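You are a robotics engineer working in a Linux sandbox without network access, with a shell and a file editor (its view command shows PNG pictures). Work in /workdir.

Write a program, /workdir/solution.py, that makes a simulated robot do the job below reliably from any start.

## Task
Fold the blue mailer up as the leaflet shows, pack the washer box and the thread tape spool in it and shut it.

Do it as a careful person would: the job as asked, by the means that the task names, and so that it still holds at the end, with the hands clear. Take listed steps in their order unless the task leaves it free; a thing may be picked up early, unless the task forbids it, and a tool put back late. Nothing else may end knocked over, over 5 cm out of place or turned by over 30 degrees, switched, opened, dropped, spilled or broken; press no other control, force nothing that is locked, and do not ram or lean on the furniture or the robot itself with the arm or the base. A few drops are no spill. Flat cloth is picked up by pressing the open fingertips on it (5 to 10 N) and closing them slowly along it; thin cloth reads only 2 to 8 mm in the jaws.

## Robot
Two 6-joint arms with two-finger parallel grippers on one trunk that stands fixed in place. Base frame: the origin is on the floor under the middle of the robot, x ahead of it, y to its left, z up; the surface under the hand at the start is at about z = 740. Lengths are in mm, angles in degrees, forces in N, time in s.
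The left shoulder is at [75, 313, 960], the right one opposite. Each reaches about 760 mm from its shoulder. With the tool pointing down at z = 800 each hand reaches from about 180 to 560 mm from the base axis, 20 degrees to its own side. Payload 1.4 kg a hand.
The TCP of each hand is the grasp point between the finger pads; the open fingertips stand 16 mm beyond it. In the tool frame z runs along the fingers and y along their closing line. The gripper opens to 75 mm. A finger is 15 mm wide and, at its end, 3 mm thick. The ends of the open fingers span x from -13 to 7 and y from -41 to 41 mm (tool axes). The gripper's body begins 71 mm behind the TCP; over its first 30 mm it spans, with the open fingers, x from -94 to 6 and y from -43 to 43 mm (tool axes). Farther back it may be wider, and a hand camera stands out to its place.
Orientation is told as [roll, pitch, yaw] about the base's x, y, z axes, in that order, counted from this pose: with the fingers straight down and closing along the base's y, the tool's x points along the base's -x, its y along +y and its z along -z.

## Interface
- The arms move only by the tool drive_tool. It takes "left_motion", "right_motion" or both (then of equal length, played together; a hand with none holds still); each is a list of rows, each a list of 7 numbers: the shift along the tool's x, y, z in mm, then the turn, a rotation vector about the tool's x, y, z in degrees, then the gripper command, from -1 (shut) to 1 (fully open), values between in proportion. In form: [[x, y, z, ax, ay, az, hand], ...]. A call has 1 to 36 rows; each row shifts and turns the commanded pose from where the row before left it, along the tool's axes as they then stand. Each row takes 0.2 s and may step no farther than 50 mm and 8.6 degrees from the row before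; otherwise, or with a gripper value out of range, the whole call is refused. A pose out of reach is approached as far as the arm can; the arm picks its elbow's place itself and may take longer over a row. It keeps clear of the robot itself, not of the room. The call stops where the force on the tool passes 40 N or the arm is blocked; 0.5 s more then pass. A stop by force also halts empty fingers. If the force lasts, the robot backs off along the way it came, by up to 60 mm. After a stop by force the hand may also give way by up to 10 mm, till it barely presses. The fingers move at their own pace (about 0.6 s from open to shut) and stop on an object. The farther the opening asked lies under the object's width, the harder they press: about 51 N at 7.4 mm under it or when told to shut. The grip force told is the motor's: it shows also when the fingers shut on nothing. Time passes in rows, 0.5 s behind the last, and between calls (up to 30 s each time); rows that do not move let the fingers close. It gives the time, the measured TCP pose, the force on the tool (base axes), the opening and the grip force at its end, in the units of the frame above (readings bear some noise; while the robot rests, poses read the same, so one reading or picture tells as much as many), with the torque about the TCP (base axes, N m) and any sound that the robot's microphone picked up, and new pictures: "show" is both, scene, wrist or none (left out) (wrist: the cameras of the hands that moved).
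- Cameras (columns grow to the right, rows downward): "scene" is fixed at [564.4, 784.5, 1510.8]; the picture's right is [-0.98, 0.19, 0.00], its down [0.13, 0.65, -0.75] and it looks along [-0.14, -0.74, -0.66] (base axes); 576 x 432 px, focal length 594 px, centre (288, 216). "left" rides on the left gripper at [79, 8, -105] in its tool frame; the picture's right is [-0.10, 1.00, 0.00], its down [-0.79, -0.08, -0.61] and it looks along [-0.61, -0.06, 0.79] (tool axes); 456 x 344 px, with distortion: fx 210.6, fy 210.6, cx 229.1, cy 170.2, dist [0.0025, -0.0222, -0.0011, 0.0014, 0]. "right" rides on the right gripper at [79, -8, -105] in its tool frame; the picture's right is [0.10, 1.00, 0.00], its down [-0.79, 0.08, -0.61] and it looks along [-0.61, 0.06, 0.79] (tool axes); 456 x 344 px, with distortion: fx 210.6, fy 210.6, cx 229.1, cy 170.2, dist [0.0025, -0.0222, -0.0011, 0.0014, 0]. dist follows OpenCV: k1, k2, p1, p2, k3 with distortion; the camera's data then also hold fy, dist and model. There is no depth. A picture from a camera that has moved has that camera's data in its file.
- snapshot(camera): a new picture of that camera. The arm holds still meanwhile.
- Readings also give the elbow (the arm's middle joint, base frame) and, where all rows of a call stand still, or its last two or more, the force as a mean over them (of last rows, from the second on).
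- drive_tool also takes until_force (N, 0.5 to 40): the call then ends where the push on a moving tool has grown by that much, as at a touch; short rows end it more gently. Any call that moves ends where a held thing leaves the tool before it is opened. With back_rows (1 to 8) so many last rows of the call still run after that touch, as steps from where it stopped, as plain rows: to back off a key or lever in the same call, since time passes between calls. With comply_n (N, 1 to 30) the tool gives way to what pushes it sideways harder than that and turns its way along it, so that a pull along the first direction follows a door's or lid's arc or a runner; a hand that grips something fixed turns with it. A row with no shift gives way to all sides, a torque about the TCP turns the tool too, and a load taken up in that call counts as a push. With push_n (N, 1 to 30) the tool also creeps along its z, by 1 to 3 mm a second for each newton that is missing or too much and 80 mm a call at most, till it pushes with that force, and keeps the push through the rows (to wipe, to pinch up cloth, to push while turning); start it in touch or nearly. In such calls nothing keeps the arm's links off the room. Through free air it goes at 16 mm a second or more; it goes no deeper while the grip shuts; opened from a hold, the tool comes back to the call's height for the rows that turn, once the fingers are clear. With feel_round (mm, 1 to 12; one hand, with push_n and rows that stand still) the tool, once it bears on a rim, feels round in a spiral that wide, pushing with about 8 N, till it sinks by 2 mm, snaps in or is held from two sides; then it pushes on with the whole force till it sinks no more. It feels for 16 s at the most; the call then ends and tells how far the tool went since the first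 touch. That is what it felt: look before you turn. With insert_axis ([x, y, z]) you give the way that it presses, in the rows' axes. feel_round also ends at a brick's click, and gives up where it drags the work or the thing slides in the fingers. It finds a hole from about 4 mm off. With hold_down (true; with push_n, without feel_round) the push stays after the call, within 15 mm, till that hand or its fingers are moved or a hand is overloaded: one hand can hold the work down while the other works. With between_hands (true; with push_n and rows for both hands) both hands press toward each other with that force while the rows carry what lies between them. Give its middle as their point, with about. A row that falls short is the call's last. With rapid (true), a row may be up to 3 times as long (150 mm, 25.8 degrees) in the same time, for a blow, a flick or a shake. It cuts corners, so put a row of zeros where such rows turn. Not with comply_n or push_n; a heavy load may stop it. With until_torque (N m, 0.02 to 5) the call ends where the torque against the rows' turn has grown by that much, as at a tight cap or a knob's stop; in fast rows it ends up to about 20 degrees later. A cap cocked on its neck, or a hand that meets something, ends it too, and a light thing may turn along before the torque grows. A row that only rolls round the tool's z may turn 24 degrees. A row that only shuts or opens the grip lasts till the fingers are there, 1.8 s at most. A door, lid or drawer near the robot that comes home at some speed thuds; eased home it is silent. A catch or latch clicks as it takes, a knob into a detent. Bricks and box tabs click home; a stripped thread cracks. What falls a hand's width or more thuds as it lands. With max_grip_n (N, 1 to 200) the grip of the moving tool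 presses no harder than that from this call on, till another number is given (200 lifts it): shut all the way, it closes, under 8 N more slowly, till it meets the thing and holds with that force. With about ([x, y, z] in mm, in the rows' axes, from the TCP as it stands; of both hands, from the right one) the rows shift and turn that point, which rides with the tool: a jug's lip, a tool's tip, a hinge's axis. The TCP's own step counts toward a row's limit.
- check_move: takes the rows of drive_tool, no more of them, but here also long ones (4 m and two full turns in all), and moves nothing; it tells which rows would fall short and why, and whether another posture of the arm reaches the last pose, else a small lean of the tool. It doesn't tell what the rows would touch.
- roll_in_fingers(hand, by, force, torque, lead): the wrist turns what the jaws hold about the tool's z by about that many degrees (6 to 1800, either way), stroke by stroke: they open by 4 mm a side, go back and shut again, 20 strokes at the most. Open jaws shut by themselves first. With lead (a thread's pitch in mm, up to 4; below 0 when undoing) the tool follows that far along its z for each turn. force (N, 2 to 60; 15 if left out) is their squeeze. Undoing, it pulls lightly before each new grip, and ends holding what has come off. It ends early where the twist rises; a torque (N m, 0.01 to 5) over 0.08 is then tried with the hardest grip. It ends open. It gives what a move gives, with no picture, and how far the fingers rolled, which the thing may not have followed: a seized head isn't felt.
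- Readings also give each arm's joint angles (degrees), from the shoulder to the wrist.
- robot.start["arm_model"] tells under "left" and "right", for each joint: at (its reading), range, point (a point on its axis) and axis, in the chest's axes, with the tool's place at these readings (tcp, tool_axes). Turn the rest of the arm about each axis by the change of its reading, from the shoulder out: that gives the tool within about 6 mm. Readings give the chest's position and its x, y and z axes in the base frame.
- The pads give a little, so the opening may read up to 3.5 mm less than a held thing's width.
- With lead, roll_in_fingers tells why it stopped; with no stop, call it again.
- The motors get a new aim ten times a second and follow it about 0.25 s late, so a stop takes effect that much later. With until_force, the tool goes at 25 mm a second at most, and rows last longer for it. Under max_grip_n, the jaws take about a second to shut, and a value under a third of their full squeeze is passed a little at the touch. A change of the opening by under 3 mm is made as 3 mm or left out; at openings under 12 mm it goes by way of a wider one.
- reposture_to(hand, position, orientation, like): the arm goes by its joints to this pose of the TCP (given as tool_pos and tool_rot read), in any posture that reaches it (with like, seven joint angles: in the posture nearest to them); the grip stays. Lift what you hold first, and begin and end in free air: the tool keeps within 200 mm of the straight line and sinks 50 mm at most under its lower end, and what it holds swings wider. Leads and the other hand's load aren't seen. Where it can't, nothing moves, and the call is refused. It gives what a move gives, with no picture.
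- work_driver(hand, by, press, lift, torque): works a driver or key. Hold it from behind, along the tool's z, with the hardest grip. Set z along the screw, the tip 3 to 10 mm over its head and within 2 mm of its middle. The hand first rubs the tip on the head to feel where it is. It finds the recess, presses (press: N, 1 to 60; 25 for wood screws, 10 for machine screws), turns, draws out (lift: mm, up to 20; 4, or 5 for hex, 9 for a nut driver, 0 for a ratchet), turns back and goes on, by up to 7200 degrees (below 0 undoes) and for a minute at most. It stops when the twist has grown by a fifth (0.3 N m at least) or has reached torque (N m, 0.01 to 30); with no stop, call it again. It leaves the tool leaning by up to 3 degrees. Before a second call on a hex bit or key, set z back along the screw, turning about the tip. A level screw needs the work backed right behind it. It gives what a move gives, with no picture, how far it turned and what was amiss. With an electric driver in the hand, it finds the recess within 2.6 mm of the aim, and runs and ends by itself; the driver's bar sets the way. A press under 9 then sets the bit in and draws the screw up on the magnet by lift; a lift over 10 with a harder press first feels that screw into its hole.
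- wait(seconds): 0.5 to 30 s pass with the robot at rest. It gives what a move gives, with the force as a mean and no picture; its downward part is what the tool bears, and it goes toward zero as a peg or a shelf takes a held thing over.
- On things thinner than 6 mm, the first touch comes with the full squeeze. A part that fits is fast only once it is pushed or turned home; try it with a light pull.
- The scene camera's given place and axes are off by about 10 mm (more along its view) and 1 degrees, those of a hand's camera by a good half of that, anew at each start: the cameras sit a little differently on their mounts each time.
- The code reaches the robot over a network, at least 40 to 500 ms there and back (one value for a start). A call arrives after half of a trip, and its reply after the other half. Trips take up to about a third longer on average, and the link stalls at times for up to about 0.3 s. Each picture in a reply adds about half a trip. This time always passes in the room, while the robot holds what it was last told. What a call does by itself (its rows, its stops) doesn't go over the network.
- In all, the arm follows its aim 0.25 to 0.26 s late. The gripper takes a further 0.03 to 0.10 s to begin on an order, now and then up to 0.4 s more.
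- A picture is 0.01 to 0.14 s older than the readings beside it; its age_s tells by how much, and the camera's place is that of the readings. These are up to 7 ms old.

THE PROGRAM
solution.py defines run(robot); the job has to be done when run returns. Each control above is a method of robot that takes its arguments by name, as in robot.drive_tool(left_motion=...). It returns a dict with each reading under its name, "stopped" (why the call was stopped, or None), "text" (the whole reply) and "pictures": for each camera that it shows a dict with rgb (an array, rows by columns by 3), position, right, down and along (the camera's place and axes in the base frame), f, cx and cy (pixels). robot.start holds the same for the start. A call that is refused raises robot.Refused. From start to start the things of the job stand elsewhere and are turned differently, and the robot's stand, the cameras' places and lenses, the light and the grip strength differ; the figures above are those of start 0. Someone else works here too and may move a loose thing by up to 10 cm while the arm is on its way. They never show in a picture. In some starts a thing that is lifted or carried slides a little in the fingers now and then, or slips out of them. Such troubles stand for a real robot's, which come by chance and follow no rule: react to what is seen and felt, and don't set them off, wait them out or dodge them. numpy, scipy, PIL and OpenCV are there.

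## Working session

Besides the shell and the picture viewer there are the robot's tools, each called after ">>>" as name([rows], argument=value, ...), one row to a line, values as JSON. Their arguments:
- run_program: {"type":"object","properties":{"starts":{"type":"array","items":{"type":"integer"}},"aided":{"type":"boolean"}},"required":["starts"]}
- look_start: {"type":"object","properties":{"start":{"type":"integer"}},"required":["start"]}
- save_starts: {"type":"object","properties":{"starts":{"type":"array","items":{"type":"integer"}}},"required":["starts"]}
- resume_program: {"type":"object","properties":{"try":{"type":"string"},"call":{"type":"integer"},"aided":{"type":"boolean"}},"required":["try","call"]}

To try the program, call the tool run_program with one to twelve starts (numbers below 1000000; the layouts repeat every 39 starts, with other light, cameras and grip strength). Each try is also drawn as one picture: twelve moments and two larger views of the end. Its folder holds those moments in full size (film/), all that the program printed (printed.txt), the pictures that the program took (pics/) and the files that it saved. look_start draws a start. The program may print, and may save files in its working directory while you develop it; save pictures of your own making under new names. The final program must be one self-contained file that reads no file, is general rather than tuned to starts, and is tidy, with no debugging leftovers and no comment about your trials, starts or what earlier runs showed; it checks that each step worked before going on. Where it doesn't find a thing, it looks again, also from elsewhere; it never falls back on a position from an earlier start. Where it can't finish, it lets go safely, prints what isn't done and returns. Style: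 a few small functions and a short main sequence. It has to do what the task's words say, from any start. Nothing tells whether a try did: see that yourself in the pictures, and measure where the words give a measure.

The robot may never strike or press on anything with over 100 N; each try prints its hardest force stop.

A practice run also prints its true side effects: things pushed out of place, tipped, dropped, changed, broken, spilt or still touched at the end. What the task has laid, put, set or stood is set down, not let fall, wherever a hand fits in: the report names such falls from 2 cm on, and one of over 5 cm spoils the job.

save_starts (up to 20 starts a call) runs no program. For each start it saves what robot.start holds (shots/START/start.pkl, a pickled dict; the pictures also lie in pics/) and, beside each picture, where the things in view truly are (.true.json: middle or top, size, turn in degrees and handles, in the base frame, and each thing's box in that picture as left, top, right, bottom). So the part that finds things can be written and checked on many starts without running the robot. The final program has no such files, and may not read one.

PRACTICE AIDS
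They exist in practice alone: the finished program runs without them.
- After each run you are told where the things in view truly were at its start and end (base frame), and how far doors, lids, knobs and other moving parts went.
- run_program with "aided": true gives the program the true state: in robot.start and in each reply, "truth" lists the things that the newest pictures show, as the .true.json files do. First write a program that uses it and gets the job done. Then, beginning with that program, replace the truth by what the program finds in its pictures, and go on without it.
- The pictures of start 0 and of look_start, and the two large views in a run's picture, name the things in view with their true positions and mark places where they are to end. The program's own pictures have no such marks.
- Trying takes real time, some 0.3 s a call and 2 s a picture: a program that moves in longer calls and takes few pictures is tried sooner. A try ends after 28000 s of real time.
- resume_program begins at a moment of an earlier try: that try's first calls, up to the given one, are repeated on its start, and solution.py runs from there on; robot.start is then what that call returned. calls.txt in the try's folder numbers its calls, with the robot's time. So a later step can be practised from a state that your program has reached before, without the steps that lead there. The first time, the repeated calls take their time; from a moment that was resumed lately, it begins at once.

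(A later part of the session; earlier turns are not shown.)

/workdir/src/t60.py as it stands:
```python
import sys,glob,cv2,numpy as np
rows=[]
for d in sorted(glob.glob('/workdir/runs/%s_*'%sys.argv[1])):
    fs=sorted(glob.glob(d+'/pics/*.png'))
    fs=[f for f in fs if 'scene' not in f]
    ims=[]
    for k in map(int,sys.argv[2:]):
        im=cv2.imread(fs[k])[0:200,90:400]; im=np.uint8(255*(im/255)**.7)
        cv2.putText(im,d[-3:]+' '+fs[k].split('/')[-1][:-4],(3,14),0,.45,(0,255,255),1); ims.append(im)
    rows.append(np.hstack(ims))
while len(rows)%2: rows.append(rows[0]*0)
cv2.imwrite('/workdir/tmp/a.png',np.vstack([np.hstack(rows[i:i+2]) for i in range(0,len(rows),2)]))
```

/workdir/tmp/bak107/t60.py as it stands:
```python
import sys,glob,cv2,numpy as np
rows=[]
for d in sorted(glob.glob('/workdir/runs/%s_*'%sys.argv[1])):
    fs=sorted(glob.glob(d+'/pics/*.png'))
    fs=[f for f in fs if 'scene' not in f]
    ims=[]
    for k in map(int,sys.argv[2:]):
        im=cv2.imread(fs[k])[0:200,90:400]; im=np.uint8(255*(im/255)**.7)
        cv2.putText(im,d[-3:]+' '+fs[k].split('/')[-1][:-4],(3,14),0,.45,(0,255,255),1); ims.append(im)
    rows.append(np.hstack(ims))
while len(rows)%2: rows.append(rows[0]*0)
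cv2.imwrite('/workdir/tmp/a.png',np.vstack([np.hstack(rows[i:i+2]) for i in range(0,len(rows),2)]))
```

```bash
cd /workdir; sed -n 1,520p solution.py
```

```text
"""Folds a flat mailer up, packs a washer box and a thread tape spool in it, and shuts it.

The hands' cameras find the mailer and the angles of its creases by painting a model of it over their pictures.
Card springs back, so each crease is bent well past square and kept there a while, with one hand holding the box.
STEPS, at the end, lists the job; a step that a look or the grip shows to have failed is tried again.
Lengths are in mm, angles in degrees, forces in N.
"""
import re
import time
from contextlib import suppress
from copy import copy
from functools import cached_property
from itertools import product

import cv2
import numpy as np
from numpy.linalg import inv, norm
from scipy.spatial.transform import Rotation

TABLE = 740.0
UP = np.array([0, 0, 1.0])


# ---------------------------------------------------------------- geometry

def sin(degrees):
    return np.sin(np.radians(degrees))


def cos(degrees):
    return np.cos(np.radians(degrees))


def unit(v):
    return np.asarray(v, float) / norm(v)


def turn(axis, degrees):
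    return cv2.Rodrigues(np.radians(degrees) * np.asarray(axis, float))[0]


def rotvec(R):
    return Rotation.from_matrix(R).as_rotvec(degrees=True)


def frame(R=np.eye(3), p=(0, 0, 0)):
    T = np.eye(4)
    T[:3, :3], T[:3, 3] = R, p
    return T


def twist(v):
    """The frame shifted by v[:3] (mm) and turned by the rotation vector v[3:] (degrees)."""
    return frame(turn(v[3:], 1), v[:3])


def untwist(T):
    return np.r_[T[:3, 3], rotvec(T[:3, :3])]


def yawed(T, degrees):
    return T @ frame(turn(UP, degrees))


def hinge(point, axis, degrees):
    """The turn about an axis through this point."""
    R = turn(axis, degrees)
    return frame(R, point - R @ point)


def flat(x, y, yaw):
    """A frame that lies on the table."""
    return frame(turn(UP, yaw), [x, y, TABLE])


def place(T):
    """x, y and yaw of a frame."""
    return np.array([T[0, 3], T[1, 3], np.degrees(np.arctan2(T[1, 0], T[0, 0]))])


def apply(T, points):
    return np.asarray(points, float) @ T[:3, :3].T + T[:3, 3]


def tilted(angle):
    """The direction that leans from the vertical toward x by this angle."""
    return np.array([sin(angle), 0, cos(angle)])


def pointing(z, x):
    """The orientation with the fingers along z and the camera's side toward x."""
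    z = unit(z)
    x = unit(x - z * np.dot(x, z))
    return np.c_[x, np.cross(z, x), z]


# ---------------------------------------------------------------- arms
# A side, of the robot or of the mailer, is 1 (right) or -1 (left).

NAME = {1: "right", -1: "left"}
JOINT_RANGE = np.array([[-148, 173], [-88, 118], [2, 175], [-88, 88], [2, 178], [-118, 118]], float)
JOINT_STIFFNESS = np.radians([80, 80, 80, 10, 10, 10]) * 1000      # N mm per degree
JOINT_LAG = np.array([.2, .65, .6, .3, .3, .35])                   # degrees that friction holds a joint back
TIP = frame(p=[0, 0, 16])                                          # the fingertips' frame in the tool's


def shoulder(side):
    return np.array([60, -300 * side, 960.])


def forward(side, q):
    """The fingertip frame at the joint angles q, and its Jacobian (mm and radians per radian)."""
    chain = (([0, 0, side], q[0], [20, 0, 0]), ([0, 1, 0], q[1], [0, 0, 264]),
             ([0, 1, 0], q[2] - 90, [245, 0, 60]), ([0, 1, 0], q[3], [74, 0, 0]),
             ([0, 0, -side], q[4] - 90, [0, 0, 0]), ([side, 0, 0], q[5], [182.3, 0, -44]))
    R, p, axes, points = np.eye(3), shoulder(side), [], []
    for axis, angle, link in chain:
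        axes.append(R @ axis)
        points.append(p)
        R = R @ turn(axis, angle)
        p = p + R @ link
    return frame(R @ [[0, 0, 1], [0, 1, 0], [-1, 0, 0]], p), np.c_[np.cross(axes, p - np.array(points)), axes].T


def inverse(side, T, stretch=1):
    """The joint angles that put the fingertip frame at T, or near it if the elbow's cosine would exceed stretch."""
    w, fore = apply(T, [-44, 0, -182.3]) - shoulder(side), np.hypot(245, 60)
    heading = np.degrees(np.arctan2(w[1], w[0]))
    R = turn(UP, -heading) @ T[:3, :3]
    pitch = 90 - np.degrees(np.arctan2(R[0, 2], -R[2, 2]))
    swing = np.degrees(np.arcsin(R[1, 2]))
    R = (turn([0, 1, 0], pitch) @ turn(UP, swing)).T @ R
    r, z = np.hypot(w[0], w[1]) - 20 - 74 * cos(pitch), w[2] + 74 * sin(pitch)
    bend = np.arccos(np.clip((r * r + z * z - 264 ** 2 - fore ** 2) / (2 * 264 * fore), -1, stretch))
    lean = np.degrees(np.arctan2(r, z) - np.arctan2(fore * np.sin(bend), 264 + fore * np.cos(bend)))
    elbow = np.degrees(bend + np.arctan2(60, 245))
    return np.array([side * heading, lean, elbow, pitch - lean - elbow + 90, 90 - side * swing,
                     side * np.degrees(np.arctan2(R[2, 1], R[1, 1]))])


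FINGER = np.array([[0, 2, 8, 16, 26, 36, 46, 56, 87],              # from the tip: distance, thickness, width
                   [3, 3.4, 4.5, 5.9, 7.6, 11.6, 15.8, 20, 27], [10, 12, 18, 26, 35, 43, 52, 60, 78]]).T


def finger_parts(gap):
    """The fingers as convex sets of points in the fingertip frame."""
    sections = np.array([[[6, gap / 2, -d], [6, gap / 2 + thick, -d], [6 - wide, gap / 2 + d / 22, -d]]
                         for d, thick, wide in FINGER])
    return [sections[i:i + 2].reshape(-1, 3) * [1, s, 1] for i in range(len(FINGER) - 1) for s in (1, -1)]


BLOCKS = np.array([[[-94, -43, -117], [6, 43, -87]], [[-76, -30, -240], [-12, 30, -117]],      # palm, wrist, camera,
                   [[60, -18, -146], [100, 18, -110]], [[-20, -44, -16], [6, 44, 0]],          # open fingers
                   [[-45, -53, -46], [6, 53, -16]], [[-72, -60, -87], [6, 60, -46]]])
HAND = [np.array(list(product(*np.linspace(low, high, 3).T))) for low, high in BLOCKS[:3]]


def outside(points, low, high):
    """How far the nearest of these points lies outside a block."""
    return norm(points - np.clip(points, low, high), axis=1).min()


def trunk_gap(T):
    return outside(apply(T, np.vstack(HAND)), [-90, -430, 815], [150, 430, 895])


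def joint_leeway(side, T):
    """How many degrees the arm keeps at T from its joints' ends and from a stretched elbow."""
    q = inverse(side, T)
    return min(*(q - JOINT_RANGE[:, 0]), *(JOINT_RANGE[:, 1] - q), (q[2] - 22) / 2)


def leeway(side, T):
    return min(joint_leeway(side, T), trunk_gap(T) / 2 - 20)


def clearance(T, points):
    """How far the open hand at T keeps from these points."""
    return min(outside(apply(inv(T), points), *block) for block in BLOCKS)


def camera_frame(picture):
    return frame(np.c_[picture["right"], picture["down"], picture["along"]], picture["position"])


class Aim:
    """Where the fingertips are to be, how far open, and the force and torque (N mm) that they are to exert."""

    def __init__(self, pose, gap, load=np.zeros(6), pace=30):
        self.pose, self.gap, self.load, self.pace = pose, gap, load, pace

    def shifted(self, by, pace=35):
        return Aim(frame(p=by) @ self.pose, self.gap, pace=pace)

    def backed(self, distance, pace=35):
        return self.shifted(-distance * self.pose[:3, 2], pace)

    def opened(self, gap):
        return Aim(self.pose, gap, pace=self.pace)


def aim(F, point, wrist, camera, gap=0, other=None, force=(0, 0, 0), torque=(0, 0, 0), pace=20):
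    """An aim told in the frame F, which may be mirrored, by the directions in which wrist and camera lie.
    The point is between the fingertips or, given the direction of the other finger, at one of them."""
    A = F[:3, :3]
    R, point = pointing(-A @ wrist, A @ camera), apply(F, point)
    if other is not None:
        point = point + R[:, 1] * np.sign(R[:, 1] @ A @ other) * gap / 2
    return Aim(frame(R, point), gap, np.r_[A @ force, np.linalg.det(A) * A @ torque], pace)


class Arm:
    """Turns aims into rows, making up for the joints' misreading, friction and softness."""

    def __init__(self, side, reply):
        self.side, self.name, self.errors, self.lead, self.cast = side, NAME[side], np.zeros(15), np.zeros(6), .31
        self.read(reply)
        self.restart(min(self.opening, 75))
        self.mount = self.told_mount = inv(self.reading) @ camera_frame(reply["pictures"][self.name])

    def read(self, reply):
        R = Rotation.from_euler("xyz", reply[self.name + "_tool_rot"], degrees=True).as_matrix()
        self.reading = frame(R @ np.diag([-1, 1, -1]), reply[self.name + "_tool_pos"]) @ TIP
        self.q, self.opening = inverse(self.side, self.reading), reply[self.name + "_opening"]

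    def restart(self, gap, lead=0):
        """Goes on from where the arm is, which is commanded to be so far ahead."""
        self.command, self.wanted, self.aim = forward(self.side, self.q + lead)[0], self.q, Aim(self.pose(), gap)

    def stand(self):
        """How the whole arm truly stands off its place."""
        return frame(p=shoulder(self.side)) @ twist(self.errors[6:12]) @ frame(p=-shoulder(self.side))

    def pose(self, q=None):
        return self.stand() @ forward(self.side, (self.q if q is None else q) + self.errors[:6])[0]

    def joints(self, pose):
        q = inverse(self.side, inv(self.stand()) @ pose, cos(10)) - self.errors[:6]
        return np.clip(q, *(JOINT_RANGE + [1, -1]).T)

    def count(self, aim):
        """How many rows the way to this aim takes."""
        way = inv(self.pose(self.wanted)) @ aim.pose
        turned = max(norm(rotvec(way[:3, :3])), *abs(self.joints(aim.pose) - self.wanted)[4:])
        return int(max(norm(way[:3, 3]) / aim.pace, turned / min(7, aim.pace / 2),
                       norm(aim.load[:3] - self.aim.load[:3]) / 3)) + 1

    def rows(self, aim, count):
        """So many rows that lead the joints, the load and the gap evenly to this aim."""
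        start, end = np.r_[self.wanted, self.aim.load, self.aim.gap], np.r_[self.joints(aim.pose), aim.load, aim.gap]
        rows = []
        for q, load, gap in (np.split(v, [6, 12]) for v in np.linspace(start, end, count + 1)[1:]):
            self.lead = np.clip(self.lead + 4 * (q - self.wanted), -JOINT_LAG, JOINT_LAG)
            strain = forward(self.side, q)[1].T @ load / JOINT_STIFFNESS
            step = untwist(TIP @ inv(self.command) @ forward(self.side, q + self.lead + strain)[0] @ inv(TIP))
            step /= max(1, norm(step[:3]) / 49, norm(step[3:]) / 8.5)
            self.command, self.wanted = self.command @ inv(TIP) @ twist(step) @ TIP, q
            rows.append(np.r_[step, np.clip(gap / 37.5 - 1, -1, 1)].tolist())
        self.aim = aim
        return rows


# ---------------------------------------------------------------- the mailer
# Its frame lies under the middle of the floor panel, with x to the right and y toward the lid.
# A wall is 1 (back) or -1 (front).

THICK, HALF_WIDTH, HALF_DEPTH, HEIGHT, LID_DEPTH = 3.0, 88.2, 53.9, 58.0, 104.7
WALL = {1: "back", -1: "front"}


def mirrored(points):
    return [(-x, y) for x, y in points[::-1]]


def build_panels():
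    """name -> (parent, point on the crease, crease axis, outline), in the flat blank's frame.
    The floor's own angle tells how far it is swung up from the table about the back crease."""
    panels = {"floor": (None, (0, 53.9), (-1, 0), [(88.2, -53.9), (88.2, 53.9), (-88.2, 53.9), (-88.2, -53.9)])}
    across = {
        "front": ("floor", -53.9, [(0.1, -100.9), (5.5, -102.4), (9.5, -106.4), (11, -111.9), (85, -111.9),
                                   (85, -53.9)]),
        "back": ("floor", 53.9, [(85, 53.9), (85, 111.9)]),
        "lid": ("back", 111.9, [(77, 111.9), (77, 216.6)]),
        "flap": ("lid", 216.6, [(73, 216.6), (73, 244), (71, 254), (65.4, 262.4), (57, 268), (47, 270)]),
    }
    ear = [(85, 57.5), (131, 57.5), (134.6, 61), (134.6, 94), (110, 108), (85, 110)]
    sides = {
        "outer": ("floor", 88.2, [(88.2, -54.5), (146.2, -54.5), (146.2, 54.5), (88.2, 54.5)]),
        "top": ("outer", 146.2, [(146.2, -51), (153.2, -51), (153.2, 51), (146.2, 51)]),
        "inner": ("top", 153.2, [(153.2, -51), (208, -48), (208, 48), (153.2, 51)]),
        "front ear": ("front", 85, [(x, -y) for x, y in ear[::-1]]),
        "back ear": ("back", 85, ear),
        "wing": ("lid", 77, [(77, 114), (87, 117), (97, 123), (108, 133), (118, 146), (126, 160), (126, 193),
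                             (77, 210)]),
    }
    for name, (parent, y, half) in across.items():
        panels[name] = parent, (0, y), (np.sign(y), 0), half + mirrored(half)
    for side, (name, (parent, x, outline)) in product(NAME, sides.items()):
        panels[named(side, name)] = (named(side, parent) if parent in sides else parent, (side * x, 0),
                                     (0, -side), outline if side > 0 else mirrored(outline))
    return panels


def named(side, part):
    return f"{NAME[side]} {part}"


def panel_at(points):
    """Which panel, counted from 1, lies at these points of the flat blank."""
    i = np.clip(np.nan_to_num(points[..., :2]) * 2 + 600, 0, 1199).round().astype(int)
    return LAYOUT[i[..., 1], i[..., 0]]


def build_rims():
    """The panels' outlines in short pieces: each piece's panel, its two ends and its outward normal."""
    layout, pieces = np.zeros((1200, 1200), np.uint8), []
    for index, (*_, outline) in enumerate(PANELS.values()):
        corners = np.c_[outline, np.zeros(len(outline))]
        cv2.fillPoly(layout, [np.int32(corners[:, :2] * 2 + 600.5)], index + 1)
        for a, b in zip(corners, np.roll(corners, -1, 0)):
            line = np.linspace(a, b, int(norm(b - a) / 9) + 2)
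            pieces += [(index, p, q, np.cross(unit(b - a), UP)) for p, q in zip(line, line[1:])]
    return layout, *map(np.array, zip(*pieces))


PANELS = build_panels()
LAYOUT, RIM_PANEL, RIM_START, RIM_END, RIM_NORMAL = build_rims()
RIM_CORNERS = np.stack([RIM_START, RIM_END, RIM_END + THICK * UP, RIM_START + THICK * UP], 1)
RIM_IS_CUT = panel_at((RIM_START + RIM_END) / 2 + RIM_NORMAL) == 0


def panel_frames(angles):
    """Where each panel's flat coordinates lie in the mailer's frame, at these crease angles."""
    frames = {None: np.eye(4)}
    for name, (parent, point, axis, _) in PANELS.items():
        frames[name] = frames[parent] @ hinge([*point, THICK / 2], [*axis, 0], angles.get(name, 0))
    return np.array([frames[name] for name in PANELS])


# ---------------------------------------------------------------- vision

def shrunk(image, factor):
    return cv2.resize(image, None, fx=1 / factor, fy=1 / factor, interpolation=cv2.INTER_AREA)


def grown(mask, by):
    disc = cv2.getStructuringElement(cv2.MORPH_ELLIPSE, (2 * by + 1, 2 * by + 1))
    return cv2.dilate(np.uint8(mask), disc) > 0


def regrown(mask, *amounts):
    """The mask grown, or shrunk where an amount is below zero, by each amount in turn."""
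    for by in amounts:
        mask = grown(mask, by) if by > 0 else ~grown(~mask, -by)
    return mask


class View:
    """A hand's picture, rid of distortion."""

    def __init__(self, arm, other, picture):
        self.arm, self.gap, self.other = arm, arm.opening, copy(other)
        self.q = inverse(arm.side, camera_frame(picture) @ inv(arm.told_mount))
        self.K = np.array([[picture["f"], 0, picture["cx"]], [0, picture["fy"], picture["cy"]], [0, 0, 1]])
        self.rgb = cv2.undistort(picture["rgb"], self.K, np.array(picture["dist"]))

    @cached_property
    def known(self):
        """The pixels that neither a hand nor the dark robot covers."""
        to_camera = inv(self.pose()) @ self.other.pose()
        hands = [apply(inv(self.arm.mount), part) for part in finger_parts(self.gap) + HAND[:1]]
        hands += [apply(to_camera, part) for part in finger_parts(self.other.opening) + HAND]
        dark = (self.rgb.max(2) < 60) & (self.tint(2, 0) < self.arm.cast - .25) & (self.tint(1, 0) < .2)
        hidden = (self.paint(hands) > 0) | (cv2.blur(np.float32(dark), (5, 5)) > .7) | ~self.rgb.any(2)
        return np.float32(~grown(hidden, 4))

    @cached_property
    def blue(self):
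        return self.matte(self.tint(2, 0) > self.arm.cast - .18)

    def tint(self, a, b):
        """By what share one colour channel outweighs another."""
        rgb = cv2.GaussianBlur(np.float32(self.rgb), (0, 0), .6)
        return (rgb[..., a] - rgb[..., b]) / (rgb[..., a] + rgb[..., b] + 6)

    def matte(self, mask):
        """The mask with soft edges, where the colour is a mixture of the colours on either side."""
        def around(core):
            core = np.float32(core)[..., None]
            return cv2.GaussianBlur(rgb * core, (0, 0), 1.5) / (cv2.GaussianBlur(core, (0, 0), 1.5)[..., None] + 1e-9)
        rgb = np.float32(self.rgb)
        inner, outer = around(mask), around(~grown(mask, 1) | ~mask & regrown(mask, 1, -2))
        share = ((rgb - outer) * (inner - outer)).sum(2) / (((inner - outer) ** 2).sum(2) + 1)
        return np.float32(np.where(grown(mask, 2) & grown(~mask, 1), np.clip(share, 0, 1), mask))

    def pose(self):
        return self.arm.pose(self.q) @ frame(turn(self.arm.errors[12:], 1)) @ self.arm.mount

    def pixels(self, points, zoom=1):
        """Where points in the camera's frame show."""
        rays = points[..., :2] / np.maximum(points[..., 2:], 8)
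        return (rays * self.K.diagonal()[:2] + self.K[:2, 2] + .5) * zoom - .5

    def canvas(self, zoom):
        return np.zeros(np.int32(np.array(self.rgb.shape[:2]) * zoom), np.uint8)

    def paint(self, solids, zoom=1):
        """The silhouette of convex sets of points in the camera's frame."""
        image = self.canvas(zoom)
        for solid in solids:
            if solid[:, 2].max() > 8:
                cv2.fillPoly(image, [cv2.convexHull(np.int32(self.pixels(solid, zoom) * 16))], 255, shift=4)
        return image

    def paint_mailer(self, frames, zoom=1):
        """Where panels, placed in the camera's frame, would show blue: on their faces, but not on cut edges."""
        own = frames[RIM_PANEL]
        corners = RIM_CORNERS @ own[:, :3, :3].transpose(0, 2, 1) + own[:, None, :3, 3]
        pixels, image = np.int32(self.pixels(corners, zoom) * 16), self.canvas(zoom)
        middles, back = corners.mean(1), inv(frames)
        ahead, facing = middles[:, 2] > 8, np.einsum("nij,nj,ni->n", own[:, :3, :3], RIM_NORMAL, middles) < 0
        for index in set(RIM_PANEL[ahead]):
            cv2.fillPoly(image, [pixels[RIM_PANEL == index, 3 if back[index, 2, 3] > THICK / 2 else 0]], 255, shift=4)
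        cuts = np.flatnonzero(RIM_IS_CUT & ahead & facing)
        rays, eye = middles[cuts] @ back[:, :3, :3].transpose(0, 2, 1), back[:, None, :3, 3]
        reach, panels = (THICK / 2 - eye[..., 2]) / (rays[..., 2] + 1e-9), np.arange(len(frames))[:, None]
        hides = (reach > 0) & (reach < .99) & (panel_at(eye + reach[..., None] * rays) == panels + 1)
        cv2.fillPoly(image, pixels[cuts[~(hides & (panels != RIM_PANEL[cuts])).any(0)]], 0, shift=4)
        return image

    def point_at(self, pixel, height):
        """The point at this height over the table that shows at this pixel."""
        camera = self.pose()
        ray = camera[:3, :3] @ inv(self.K) @ [*pixel, 1]
        return camera[:3, 3] + ray * (TABLE + height - camera[2, 3]) / min(ray[2], -.01)

    def from_above(self, image, height=0):
        """An image of this view as it maps onto the table's grid."""
        points = apply(inv(self.pose()), GRID + height * UP)
        mapped = cv2.remap(np.float32(image), np.float32(self.pixels(points)), None, cv2.INTER_LINEAR)
        return mapped * (points[..., 2] > 8)


def align(scenes, spread, step, blurs):
    """The parameters, expected within spread of zero, with which painted images match seen ones best, and the
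    information that the images give on them. A scene is a seen image, where it is known, a function that paints
    it and the parameters that this takes. A step moves the painted edges by about a pixel."""
    v, prior = np.zeros(len(spread)), np.diag(np.power(spread, -2.))
    for blur in blurs:
        information, pull = np.zeros_like(prior), -prior @ v
        for seen, known, paint, used in scenes:
            def painted(change=0):
                return shrunk(paint((v + change)[used], 4 / blur), 4) * weight / 255

            def soft(image):
                return cv2.GaussianBlur(image, (0, 0), 1).ravel()
            weight = shrunk(known, blur)
            miss = soft(shrunk(seen * known, blur) - painted())
            J = np.array([soft(painted(h) - painted(-h)) / h.sum() / 2 for h in np.diag(step)[used] * blur / 2])
            weighted = J * .5 * min(blur, 3) ** 3 / (1 + (miss / .35) ** 2) ** 2
            information[np.ix_(used, used)] += weighted @ J.T
            pull[used] += weighted @ miss
        v = v + np.linalg.solve(information + prior, pull)
    return v, information


def find_mount(views):
    """Where the camera truly sits on the hand, from the open fingers, which are dark in all these views."""
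    view, light = views[0], np.float32(np.max([v.rgb.max(2) for v in views], 0))
    parts, mount = finger_parts(view.gap)[:-2], view.arm.mount
    around, within = (f(cv2.blur(light, (2, 2)), np.ones((7, 7))) for f in (cv2.dilate, cv2.erode))
    dark = np.where(around - within > 60, np.clip((around - light) / (around - within + 1), 0, 1), light < 110)
    known = grown(view.paint([apply(inv(mount), part) for part in parts[:-4]]), 22)
    known[int(len(known) * .62):] = False

    def paint(v, zoom):
        return view.paint([apply(inv(mount @ twist(v)), part) for part in parts], zoom)
    v, _ = align([(np.float32(dark), np.float32(known), paint, range(6))], [5, 5, 5, .5, .5, .5],
                 [.7, .7, 1.5, .3, .3, .8], (8, 8, 8, 4, 4, 2, 2, 1, 1, 1))
    return mount @ twist(v)


def search_mailer(views, pose, likely, creases):
    """The mailer's rough pose, the rough angles of these creases and their mismatch, by ever smaller trials.
    It takes a clearly better match to bring a crease far from its likely angle."""
    scenes, angles = [(view, inv(view.pose()), shrunk(view.blue, 2), shrunk(view.known, 2)) for view in views], likely

    def mismatch(pose, angles):
        frames, doubt = pose @ panel_frames(angles), sum(min(abs(angles[c] - likely[c]) / 130, .3) for c in creases)
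        return (1 + doubt) * np.mean([(known * (seen - view.paint_mailer(to_camera @ frames, .5) / 255) ** 2).sum()
                                      for view, to_camera, seen, known in scenes])
    moves = np.vstack([np.zeros(3), np.eye(3), -np.eye(3)])
    for step in [40] * 5 + [20] * 5 + [10] * 4 + [5] * 3:
        poses = [pose @ twist(step * np.array([x, y, 0, 0, 0, yaw / 3])) for x, y, yaw in moves]
        pose = min(poses, key=lambda each: mismatch(each, angles) + step * (each is not poses[0]))
    for step, crease in product((40, 20, 10), creases):
        tries = [{**angles, crease: np.clip(angles[crease] + d * step, 0, 135)} for d in (0, -2, -1, 1, 2)]
        angles = min(tries, key=lambda each: mismatch(pose, each))
    return pose, angles, mismatch(pose, angles)


def agreement(view, painted, seen):
    """The share of the painted and the nearby seen pixels that coincide."""
    painted = painted > 127
    both, either = seen * painted, np.maximum(seen, painted) * grown(painted, 10)
    return (view.known * both).sum() / ((view.known * either).sum() + 20)


def fit_mailer(views, pose, angles, doubts):
    """The mailer's pose on the table and its crease angles, of which those in doubts may be off by so much."""
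    n = 3 + len(doubts)

    def state(v):
        return pose @ twist([*v[:2], 0, 0, 0, v[2]]), {**angles, **{c: angles[c] + d for c, d in zip(doubts, v[3:])}}

    def scene(index, view):
        def paint(v, zoom):
            placed, bent = state(v)
            return view.paint_mailer(twist(v[n:]) @ to_camera @ placed @ panel_frames(bent), zoom)
        to_camera = inv(view.pose())
```

```bash
cd /workdir; python3 src/t60.py 108 -14 -13; cmp solution.py tmp/bak107/solution.py && echo same; sed -n 520,1000p solution.py
```

```text
same
        to_camera = inv(view.pose())
        return view.blue, view.known, paint, np.r_[:n, n + 6 * index:n + 6 * index + 6]
    v, _ = align([scene(*each) for each in enumerate(views)],
                 [30, 30, 12, *doubts.values()] + [1, 1, 1, .25, .25, .25] * len(views),
                 [1.5, 1.5, .7] + [2] * len(doubts) + [1.5, 1.5, 3, .3, .3, .7] * len(views), (8, 8, 8, 4, 4, 2, 2, 1))
    return state(v)


def sight(view, pose):
    """The view, the flat blank's frame as the camera sees it, and the weight of that."""
    seen, frames = inv(view.pose()) @ pose, panel_frames({})
    scene = view.blue, view.known, lambda v, zoom: view.paint_mailer(seen @ twist(v) @ frames, zoom), range(6)
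    v, information = align([scene], [20, 20, 10, 2.5, 2.5, 4], [1.2, 1.2, 1.5, .6, .6, .5],
                           (8, 8, 8, 8, 4, 4, 2, 2, 1, 1))
    doubt = 1.5 * inv(information + 1e-4 * np.eye(6)) + np.diag([1, 1, 1, .2, .2, .2]) ** 2
    return view, seen @ twist(v), np.linalg.cholesky(inv(doubt)).T


ERROR_SPREAD = np.array([.4, 1, 1, 2, .8, 2.5, 3, 3, 3, .3, .7, .2, .3, .3, .3])      # joints, stand, camera's turn


def calibrate(arms, groups, poses):
    """Sets the arms' errors so that the sights of each group agree on where the blank lay, and gives these poses."""
    def misses(v):
        arms[1].errors, arms[-1].errors = v[:15], v[15:30]
        return np.ravel([weight @ untwist(inv(view.pose() @ seen) @ flat(*lay))
                         for group, lay in zip(groups, v[30:].reshape(-1, 3)) for view, seen, weight in group])
    v = np.concatenate([arms[1].errors, arms[-1].errors, *map(place, poses)])
    prior, miss = np.diag([*ERROR_SPREAD ** -2] * 2 + [1e-6] * (len(v) - 30)), misses(v)
    J = np.array([misses(v + h) - miss for h in np.eye(len(v)) / 10]) * 10
    for usual in (3000, 300, 100, 30, 20, 20, 20):
        weighted = J / np.repeat(1 + ((miss.reshape(-1, 6) ** 2).sum(1) / usual) ** 2, 6)
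        v = v - np.linalg.solve(weighted @ J.T + prior, weighted @ miss + prior @ v)
        miss = misses(v)
    return [flat(*lay) for lay in v[30:].reshape(-1, 3)]


# ---------------------------------------------------------------- the table, as a grid of cells

CELL = 4
GRID = np.dstack([*np.mgrid[60:860:CELL, -640:760:CELL], np.full((200, 350), TABLE)])


def mosaic(views, images, height=0):
    """The mean of these views' images on the table's grid, and where any of them knows the table."""
    weights = [v.from_above(v.known, height) / norm(GRID - v.pose()[:3, 3], axis=2) ** 4 for v in views]
    total = sum(weights)
    return sum(w * v.from_above(i, height) for w, v, i in zip(weights, views, images)) / (total + 1e-20), total > 0


def footprint(pose):
    """The cells that the flat blank covers at this pose."""
    return panel_at(apply(inv(pose), GRID)) > 0


def find_blank(views):
    """The rough pose of the flat blank, by its outline in the views' blue, or None."""
    blue, known = mosaic(views, [v.blue for v in views])
    around = np.dstack([*np.mgrid[-280:281:CELL, -280:281:CELL], np.zeros((141, 141))])
    best = (0, None)
    for yaw in range(-180, 180, 4):
        shape = np.float32(panel_at(around @ turn(UP, yaw)) > 0)
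        score = cv2.filter2D(np.float32((2 * blue - 1) * known), -1, shape / shape.sum(), borderType=0)
        best = max(best, (score.max(), flat(*GRID.reshape(-1, 3)[score.argmax(), :2], yaw)), key=lambda b: b[0])
    return best[1] if best[0] > .35 else None


def wood(view, ring):
    """How much each pixel looks like the table's top in this ring of cells, which is yellower than the floor."""
    _, green, blue = cv2.split(cv2.blur(np.float32(view.rgb), (3, 3)))
    yellow, tint = green - blue, view.tint(1, 2)
    seen = ring & (view.from_above(view.known) > .9) & (view.from_above(yellow) > 15)
    if seen.sum() < 400:
        return None
    level, hue = (np.percentile(view.from_above(image)[seen], 65) for image in (yellow, tint))
    return np.clip(yellow / level * 2.5 - 1.1, 0, 1) * (tint < hue + .08)


class Table:
    """The table's near edge, and how far each cell lies from any edge or large thing."""

    def __init__(self, views, blank):
        under = grown(footprint(blank), 3)
        tops = {view: top for view in views if (top := wood(view, grown(under, 25) & ~under)) is not None}
        bare, yellow = mosaic(tops, tops.values())[0] > .4, mosaic(views, [view.tint(1, 2) for view in views])[0]
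        cloth = regrown(yellow > np.median(yellow[bare]) + .06, 4, -13, 11)
        free = regrown(under | bare, -2, 13, -11) & ~cloth
        self.room = CELL * cv2.distanceTransform(np.uint8(free), cv2.DIST_L2, 5)
        for _ in range(2):
            top, known = mosaic(tops, tops.values())
            used = known & ~under & (norm(GRID - blank[:3, 3], axis=2) < 520)
            self.inward, self.edge = max(self.edges(GRID[used], top[used]), key=lambda edge: edge[0])[1:]
            tops = {view: top for view, top in tops.items() if self.depth(view.pose()[:3, 3]) > 0} or tops

    @staticmethod
    def edges(points, top):
        """For each direction, the sharpest step from no table to table along it."""
        for heading in range(-80, 81):
            inward = np.array([cos(heading), sin(heading), 0])
            bins = np.int32(np.clip(points @ inward / CELL, 0, 150))
            sums, counts = (np.convolve(np.bincount(bins, w, 151), np.ones(5), "valid") for w in (top, None))
            steps = (sums[5:] / (counts[5:] + 60) + (counts[:-5] - sums[:-5]) / (counts[:-5] + 60))[10:120]
            yield steps.max(), inward, (steps.argmax() + 15) * CELL

    def depth(self, points):
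        """How far points lie within the near edge."""
        return np.asarray(points) @ self.inward - self.edge

    def room_at(self, points):
        cells = np.round((np.asarray(points)[..., :2] - GRID[0, 0, :2]) / CELL)
        return self.room[tuple(np.int32(np.clip(cells, 0, np.array(self.room.shape) - 1)).T)]


# ---------------------------------------------------------------- the goods

class Good:
    """A thing to pack: its outline and height, the width at which it is gripped, by how much at least
    its hue differs from the mailer's, and which pixels of a view have its colour."""

    def __init__(self, name, outline, height, width, hue, shows):
        self.name, self.height, self.width, self.hue, self.shows = name, height, width, hue, shows
        self.solid, self.round = np.array([(x, y, z) for x, y in outline for z in (0, height)]), len(outline) > 9


GOODS = (Good("thread tape spool", [(26 * cos(a), 26 * sin(a)) for a in range(0, 360, 15)], 16, 52, .05,
              lambda view: (view.blue > .5) & (view.tint(2, 1) > .08)),
         Good("washer box", list(product((-32.5, 0, 32.5), (-22.5, 0, 22.5))), 18, 45, -.15,
              lambda view: (view.tint(1, 0) > .08) & (view.tint(1, 2) > 0)))


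def fit_good(view, good, point, unknown):
    """How well the good's outline fits what stands out from the wood near this point, and its pose then."""
    def paint(pose, zoom=1):
        return view.paint([apply(inv(view.pose()) @ pose, good.solid)], zoom)
    pose, warmth = flat(*point[:2], 0), view.tint(0, 2)
    cool = (warmth < np.percentile(warmth[grown(paint(pose), 25) & ~unknown], 75) - .11) & ~unknown
    seen = view.matte(cool | regrown(cool * view.known, 6, -6))
    turns = [frame(turn(UP, yaw)) for yaw in range(0, 180, 180 if good.round else 15)]
    shifts = [frame(p=[x, y, 0]) for x, y in product((0, -7, 7), repeat=2)]
    for moves in (shifts, turns) * 2:
        pose = max((pose @ move for move in moves), key=lambda each: agreement(view, paint(each), seen))
    scene = seen, view.known * ~unknown, lambda v, zoom: paint(pose @ twist([*v[:3], 0, 0, v[3]]), zoom), range(4)
    v, _ = align([scene], [15, 15, 2, .1 if good.round else 15], [1.5, 1.5, 1.5, 3], (4, 4, 4, 2, 2, 2, 1, 1))
    pose = pose @ twist([*v[:3], 0, 0, v[3]])
    return agreement(view, paint(pose), seen), pose


def find_good(views, good, table, frames):
    """The good's pose on the table, beside the mailer whose panels lie at these frames, or None."""
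    blobs = []
    for view in views:
        mailer = grown(view.paint_mailer(inv(view.pose()) @ frames), 5)
        coloured = grown(good.shows(view) * view.known * ~mailer, 2)
        _, _, stats, middles = cv2.connectedComponentsWithStats(np.uint8(coloured))
        for area, middle in zip(stats[1:, 4], middles[1:]):
            point = view.point_at(middle, good.height - 4)
            if 500 < area * (norm(point - view.pose()[:3, 3]) / view.K[0, 0]) ** 2 < 9000 and table.room_at(point) > 8:
                blobs.append((area, view, point, mailer))
    for _, view, point, mailer in sorted(blobs, key=lambda blob: -blob[0])[:8]:
        fit, pose = fit_good(view, good, point, mailer)
        if fit > .72:
            return flat(*place(pose))
    return None


def find_inside(views, good, box):
    """Where in the open box the good lies, in the box's frame, or None."""
    points, shares = apply(inv(box), GRID), []
    for view in views:
        hue = view.tint(2, 1)
        odd = (hue - np.median(hue[view.blue * view.known > .9])) / good.hue > 1
        within = view.from_above(odd, good.height + THICK) * (abs(points[..., :2]) < [70, 46]).all(2)
        shares.append(cv2.blur(within, (11, 11)))
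    share = np.max(shares, 0)
    return points.reshape(-1, 3)[share.argmax()] if share.max() > .5 else None


# ---------------------------------------------------------------- the robot at work

class Trouble(Exception):
    """A step has gone wrong."""


def check(condition, otherwise):
    if not condition:
        raise Trouble(otherwise)


def sided(box, side):
    """The mailer's frame, mirrored so that x points to this side."""
    return box @ np.diag([side, 1, 1, 1])


def home(box, side):
    """Where a hand waits beside the mailer, and sees all of it."""
    return aim(sided(box, side), [190, -50, 150], [.62, -.2, .75], [0, -1, 0], 75, pace=40)


class Cell:
    """The robot, and what it knows of the table and the things on it."""

    def __init__(self, robot):
        self.robot, self.arms = robot, {side: Arm(side, robot.start) for side in NAME}
        self.angles, self.goods, self.sights, self.lays = dict.fromkeys(PANELS, 0), {}, [], []
        self.clicked, self.tries, self.free_half = False, 0, 1
        self.box = self.table = self.bench = self.edge_pose = self.turning = self.holder = self.grip = self.held = None

    def listen(self, reply):
        self.clicked |= "click" in str(reply.get("heard"))
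        return reply

    def take_in(self, reply):
        self.listen(reply)
        for arm in self.arms.values():
            arm.read(reply)
        if self.holder:
            self.box = flat(*place(self.arms[self.holder].pose() @ self.grip))

    def play(self, legs, options):
        """Drives the arms along legs, each an aim for either or both. Gives those left over if a call ends early."""
        rows, owners, held = {side: [] for side in legs[0]}, [], {side: arm.aim for side, arm in self.arms.items()}
        for index, leg in enumerate(legs):
            owners += [index] * max(self.arms[side].count(each) for side, each in leg.items())
            for side, each in leg.items():
                rows[side] += self.arms[side].rows(each, owners.count(index))
        for first in range(0, len(owners), 36):
            motions = {NAME[side] + "_motion": each[first:first + 36] for side, each in rows.items()}
            reply = self.robot.drive_tool(**motions, **options)
            self.take_in(reply)
            stop, row = reply["stopped"], re.search(r"(?:stopped in|the arm can:) row (\d+)", reply["text"])
            if stop or row:
                legs = legs[owners[first + (int(row[1]) - 1 if row else 0)]:]
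                legs = [{**held, **leg} for leg in legs] if stop else legs
                for side, each in legs[0].items():
                    self.arms[side].restart(each.gap)
                near = all(norm(self.arms[side].pose() - each.pose) < 15 for side, each in legs[0].items())
                check(not stop or near or "left the tool" in stop, stop)    # a bump next to the aim is a mere landing
                return legs[1:] if near and not stop else legs
        return []

    def move(self, ways, **options):
        """Takes the hands through their lists of aims, in step with each other."""
        count = max(map(len, ways.values()))
        legs = [{side: way[min(i, len(way) - 1)] for side, way in ways.items()} for i in range(count)]
        for _ in range(7):
            legs, options = self.play(legs, options), {}
            if not legs:
                return
        raise Trouble("a hand can't get to its place")

    def go(self, side, *aims, **options):
        self.move({side: aims}, **options)

    def rest(self, ways):
        """Takes the hands along these ways to their waiting places."""
        self.move({side: [*way, home(self.bench, side)] for side, way in ways.items()})
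        for side in ways:
            self.arms[side].restart(75, self.arms[side].lead)

    def wait(self, seconds):
        self.take_in(self.robot.wait(seconds=seconds))

    def hold(self, side):
        """From now on the mailer goes with this hand, or with none."""
        self.holder = side
        if side:
            self.grip, self.held = inv(self.arms[side].pose()) @ self.box, self.arms[side].aim

    def work(self, *aims):
        """Moves the free hand while the holding one bears up against its push."""
        def braced(each):
            point, level = each.pose[:3, 3], each.load[:3] * [1, 1, 0]
            _, back, up = apply(inv(self.box), point)
            lever = self.box[:3, 1] * (back - HALF_DEPTH) * (up > 80)
            torque = np.cross(point - self.held.pose[:3, 3], level) + np.cross(lever, each.load[:3] - level)
            return Aim(self.held.pose, self.held.gap, self.held.load - np.r_[level, torque], each.pace)
        self.move({-self.holder: aims, self.holder: [braced(each) for each in aims]})

    def view(self, side):
        time.sleep(.3)      # a picture is older than its readings, so the arm has to have come to rest
        reply = self.listen(self.robot.snapshot(camera=NAME[side]))
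        return View(self.arms[side], self.arms[-side], reply["pictures"][NAME[side]])

    def tour(self, F, stations):
        """Both hands' views from these stations, each a point and the directions of wrist and camera."""
        views = []
        for station in stations:
            self.move({side: [aim(F @ np.diag([side, 1, 1, 1]), *station, 75, pace=45)] for side in NAME})
            views += [self.view(side) for side in NAME]
        return views

    def see_blank(self, views):
        """Finds the flat blank in these views, and learns the arms' errors from all that has been seen of it."""
        pose = search_mailer(views, self.box, {}, ())[0]
        self.sights.append([sight(view, pose) for view in views])
        self.lays = calibrate(self.arms, self.sights, self.lays + [pose])
        self.box, self.table = self.lays[-1], Table([view for view, *_ in self.sights[0]], self.lays[0])

    def look(self, *guesses):
        """Finds the mailer and its angles with the free hands' cameras, given likely angles of the worked creases."""
        views, worked = [self.view(side) for side in NAME if side != self.holder], guesses[0] if guesses else {}
        found = [search_mailer(views, self.box, {**self.angles, **guess}, worked) for guess in guesses or [{}]]
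        pose, angles, _ = min(found, key=lambda each: each[2])
        doubts = {crease: 3 for crease in PANELS if crease != "floor"} | dict.fromkeys(worked, 15)
        self.box, self.angles = fit_mailer(views, pose, angles, doubts)
        self.hold(self.holder)
        return views


# ---------------------------------------------------------------- looking round

STANDS = [frame(p=shift) @ flat(0, 0, -90) for shift in ((0, 0, 0), (60, 120, 60), (90, -60, 60))]
SURVEY = (([340, 350, 230], [0, -.2, 1], [1, -.2, 0]), ([140, 380, 230], [.25, -.2, 1], [1, -.2, 0]),
          ([260, 450, 220], [0, -.35, 1], [0, -1, 0]))
WORK_VIEWS = (([130, -40, 110], [.15, -.5, .85], [0, -1, 0]), ([135, 0, 150], [0, -.2, 1], [1, 0, 0]),
              ([190, 20, 120], [.55, .1, .83], [-1, 0, 0]), ([130, 0, 120], [.5, 0, .85], [1, 0, 0]),
              ([190, -50, 150], [.62, -.2, .75], [0, -1, 0]))


def survey(cell):
    """Finds the blank, the table and the goods, and chooses where to work."""
    views = []
    for stand in STANDS:
        views += cell.tour(stand, SURVEY)
        for arm in cell.arms.values():
            own = [view for view in views if view.arm is arm]
            tints = np.array([view.tint(2, 0) for view in own])
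            arm.mount, arm.cast = find_mount(own), np.median([arm.cast, *tints[tints > .17]])
        if (blank := find_blank(views)) is not None:
            break
    check(blank is not None, "the blank isn't to be seen")
    cell.box = blank
    cell.see_blank(views)
    cell.goods = {good: find_good(views, good, cell.table, cell.box @ panel_frames({})) for good in GOODS}
    cell.bench, cell.edge_pose = choose_bench(cell.table), choose_edge_pose(cell.table)
    cell.turning = choose_turning_place(cell.table, cell.box, cell.edge_pose)


def choose_bench(table):
    """The pose for folding: between the arms, well on the table, and with room for the right forearm."""
    def amiss(bench):
        rooms = table.depth(bench[:3, 3]), *table.room_at(apply(bench, [[70, 0, 0], [260, 130, 0]]))
        return abs(bench[1, 3]) + np.maximum(np.subtract([80, 60, 50], rooms), 0) @ [9, 9, 3]
    return min((flat(400, y, -90 + y / 10) for y in range(-160, 61, 4)), key=amiss)


def at_edge(table, x, yaw):
    """The blank's pose with its front wall over the table's edge, this far along the edge."""
    overhang = 22 + 28 * abs(table.inward[1])       # an edge that runs along the trunk leaves the hand less room
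    out = table.depth(turn(UP, yaw) @ FRONT_RIM) + overhang
    return flat(*(x * np.cross(UP, table.inward) - out * table.inward)[:2], yaw)


def crowding(table, points):
    """About how many of these points lie on or beside something that stands on the table."""
    return np.sum(np.clip(1 - table.room_at(points) / 20, 0, 1) * (table.depth(points) > 35))


def choose_edge_pose(table):
    """The pose at the edge that leaves the arms the most leeway for swinging the floor up."""
    def score(box):
        rim = apply(box, RIM_START)
        aims = [(-1, each) for each in swing_aims(box)] + [(1, hold_back_wall(box, height)) for height in (5, 60)]
        ease = min(15, *(joint_leeway(side, each.pose) for side, each in aims))
        gap = min(70, rim[RIM_START[:, 1] < 54, 0].min() - 110, *(trunk_gap(each.pose) for _, each in aims))
        return ease + gap / 3 - abs(place(box)[2] - square) / 10 - crowding(table, rim)
    square = np.degrees(np.arctan2(-table.inward[0], table.inward[1]))
    return max((at_edge(table, x, square + d) for x in range(-100, 440, 20) for d in range(-28, 29, 4)), key=score)


# ---------------------------------------------------------------- sliding the blank

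MIDDLE = frame(p=[0, 50, 0])
PRESS_POINTS = ((0, -60), (0, 20), (0, 100), (0, 210), (150, 0), (60, 165), (60, -50),
                (-150, 0), (-60, 165), (-60, -50))


def route(box, goal, turning):
    """The blank's poses after each stroke on its way to the goal. A wide turn is made at the turning place."""
    here, end, lays = place(box @ MIDDLE), place(goal @ MIDDLE), []
    while not lays or norm(way) > 1:
        way = end - here
        way[2] = (way[2] + 180) % 360 - 180
        if abs(way[2]) > 30:
            way[:2] = turning[:2] - here[:2]
            way[2] *= norm(way[:2]) < 90
        here = here + way / max(1, norm(way[:2]) / 80, abs(way[2]) / 22)
        lays.append(flat(*here) @ inv(MIDDLE))
    return lays


def choose_turning_place(table, box, goal):
    """Where to turn the blank, so that it sweeps nothing away and doesn't hang far over the edge."""
    def cost(turning):
        lays = route(box, goal, turning)
        rims = np.vstack([apply(lay, RIM_START) for lay in lays])
        return len(lays) + crowding(table, rims) / 3 + np.sum(table.depth(rims) < -50) / 15
    middle, along = apply(goal, MIDDLE[:3, 3]), np.cross(UP, table.inward)
    places = [middle + x * along + y * table.inward for x in range(-200, 41, 40) for y in range(0, 101, 20)]
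    return min(places, key=cost)


def press(side, point, height, force=(0, 0, 0), pace=25):
    """Closed fingertips over a point of the table, leaning back as far as the reach asks."""
    reach = (point - shoulder(side)) * [1, 1, 0]
    wrist = UP - unit(reach) * np.interp(norm(reach), [380, 650], [0, .8]) + [0, -.25 * side, 0]
    return aim(np.eye(4), point + height * UP, wrist, [-.3, -side, 0], force=force, pace=pace)


def choose_press_points(table, box, target):
    """For each hand where a stroke starts and ends, allowing for slip: far apart, on the table and within reach."""
    def ease(side, ends):
        poses = [press(side, end, 5).pose for end in ends]
        return min(*(leeway(side, pose) for pose in poses), *(table.room_at(ends) - 25),
                   *(440 - table.depth(apply(pose, np.vstack(HAND))).max() for pose in poses))

    def score(pair):
        (right, _, right_ease), (left, _, left_ease) = pair
        gap = clearance(press(1, right[0], 5).pose, apply(press(-1, left[0], 5).pose, np.vstack(HAND)))
        gap = min(gap - 60, (left - right)[:, 1].min() - 70)
        return 30 * min(right_ease, left_ease, gap / 3, 10) + norm(left[0] - right[0])
    ends = [np.array([apply(pose, [*point, 0]) for pose in (box, target)]) for point in PRESS_POINTS]
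    ends = [np.array([start, end + (end - start) * (.15 + 9 / max(norm(end - start), 6))]) for start, end in ends]
    options = [[(each, side, ease(side, each)) for each in ends] for side in NAME]
    return {side: each for each, side, _ in max(product(*options), key=score)}


def stroke(cell, target):
    """Presses on the blank with both hands and slides it toward the target."""
    points, ways = choose_press_points(cell.table, cell.box, target), {}
    for side, (start, end) in points.items():
        pull = 3.5 * (end - start) / max(norm(end - start), 10) - 9 * UP
        ways[side] = [press(side, start, 70, pace=45), press(side, start, 22), press(side, start, 7, pace=6),
                      press(side, start, 2, -2 * UP, 2), press(side, start, 4, -9 * UP), press(side, start, 4, pull),
                      press(side, end, 4, pull, 12), press(side, end, 5, pace=10), press(side, end, 30, pace=15),
                      press(side, end - [0, 70 * side, 0], 130, pace=40).opened(75)]
    cell.move(ways)
    cell.box = target
    cell.see_blank([cell.view(side) for side in NAME])


def lies_at_edge(cell):
    off = place(inv(cell.edge_pose) @ cell.box)
    out = cell.table.inward @ (apply(cell.box, FRONT_RIM) - apply(cell.edge_pose, FRONT_RIM))
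    return abs(off[0]) < 20 and abs(off[2]) < 5 and abs(out) < 7


def slide_to_edge(cell):
    for _ in range(20):
        along = cell.edge_pose[:3, 3] @ np.cross(UP, cell.table.inward)
        cell.edge_pose = at_edge(cell.table, along, place(cell.edge_pose)[2])
        if lies_at_edge(cell):
            return
        stroke(cell, route(cell.box, cell.edge_pose, cell.turning)[0])
    raise Trouble("the blank doesn't slide to the table's edge")


def measure_arms(cell):
    """Learns the arms' errors in the postures of the work."""
    cell.see_blank(cell.tour(cell.bench, WORK_VIEWS))


# ---------------------------------------------------------------- front and back wall

FRONT_RIM, SLOPE, SWING = np.array([-50, -112, 0]), 67, 104      # where the finger hooks, how steeply, how far


def walled(box, side, wall, angle):
    """A wall's frame: x along its crease toward this side, y into the box and z up the wall."""
    R = [[1, 0, 0], [0, -wall * sin(angle), wall * cos(angle)], [0, cos(angle), sin(angle)]]
    return sided(box, side) @ frame(R, [0, wall * HALF_DEPTH, 1.5])


def tipped(box, angle):
    """The mailer's frame with the floor swung up about the back crease."""
    return box @ panel_frames({"floor": angle})[0]


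def hold_back_wall(box, height, force=0):
    back = np.interp(place(box)[2], [-115, -98], [.58, .44])
    return aim(box, [55, 84, height], [.56, back, .6], [1, 0, 0], force=[0, 0, -force])
```

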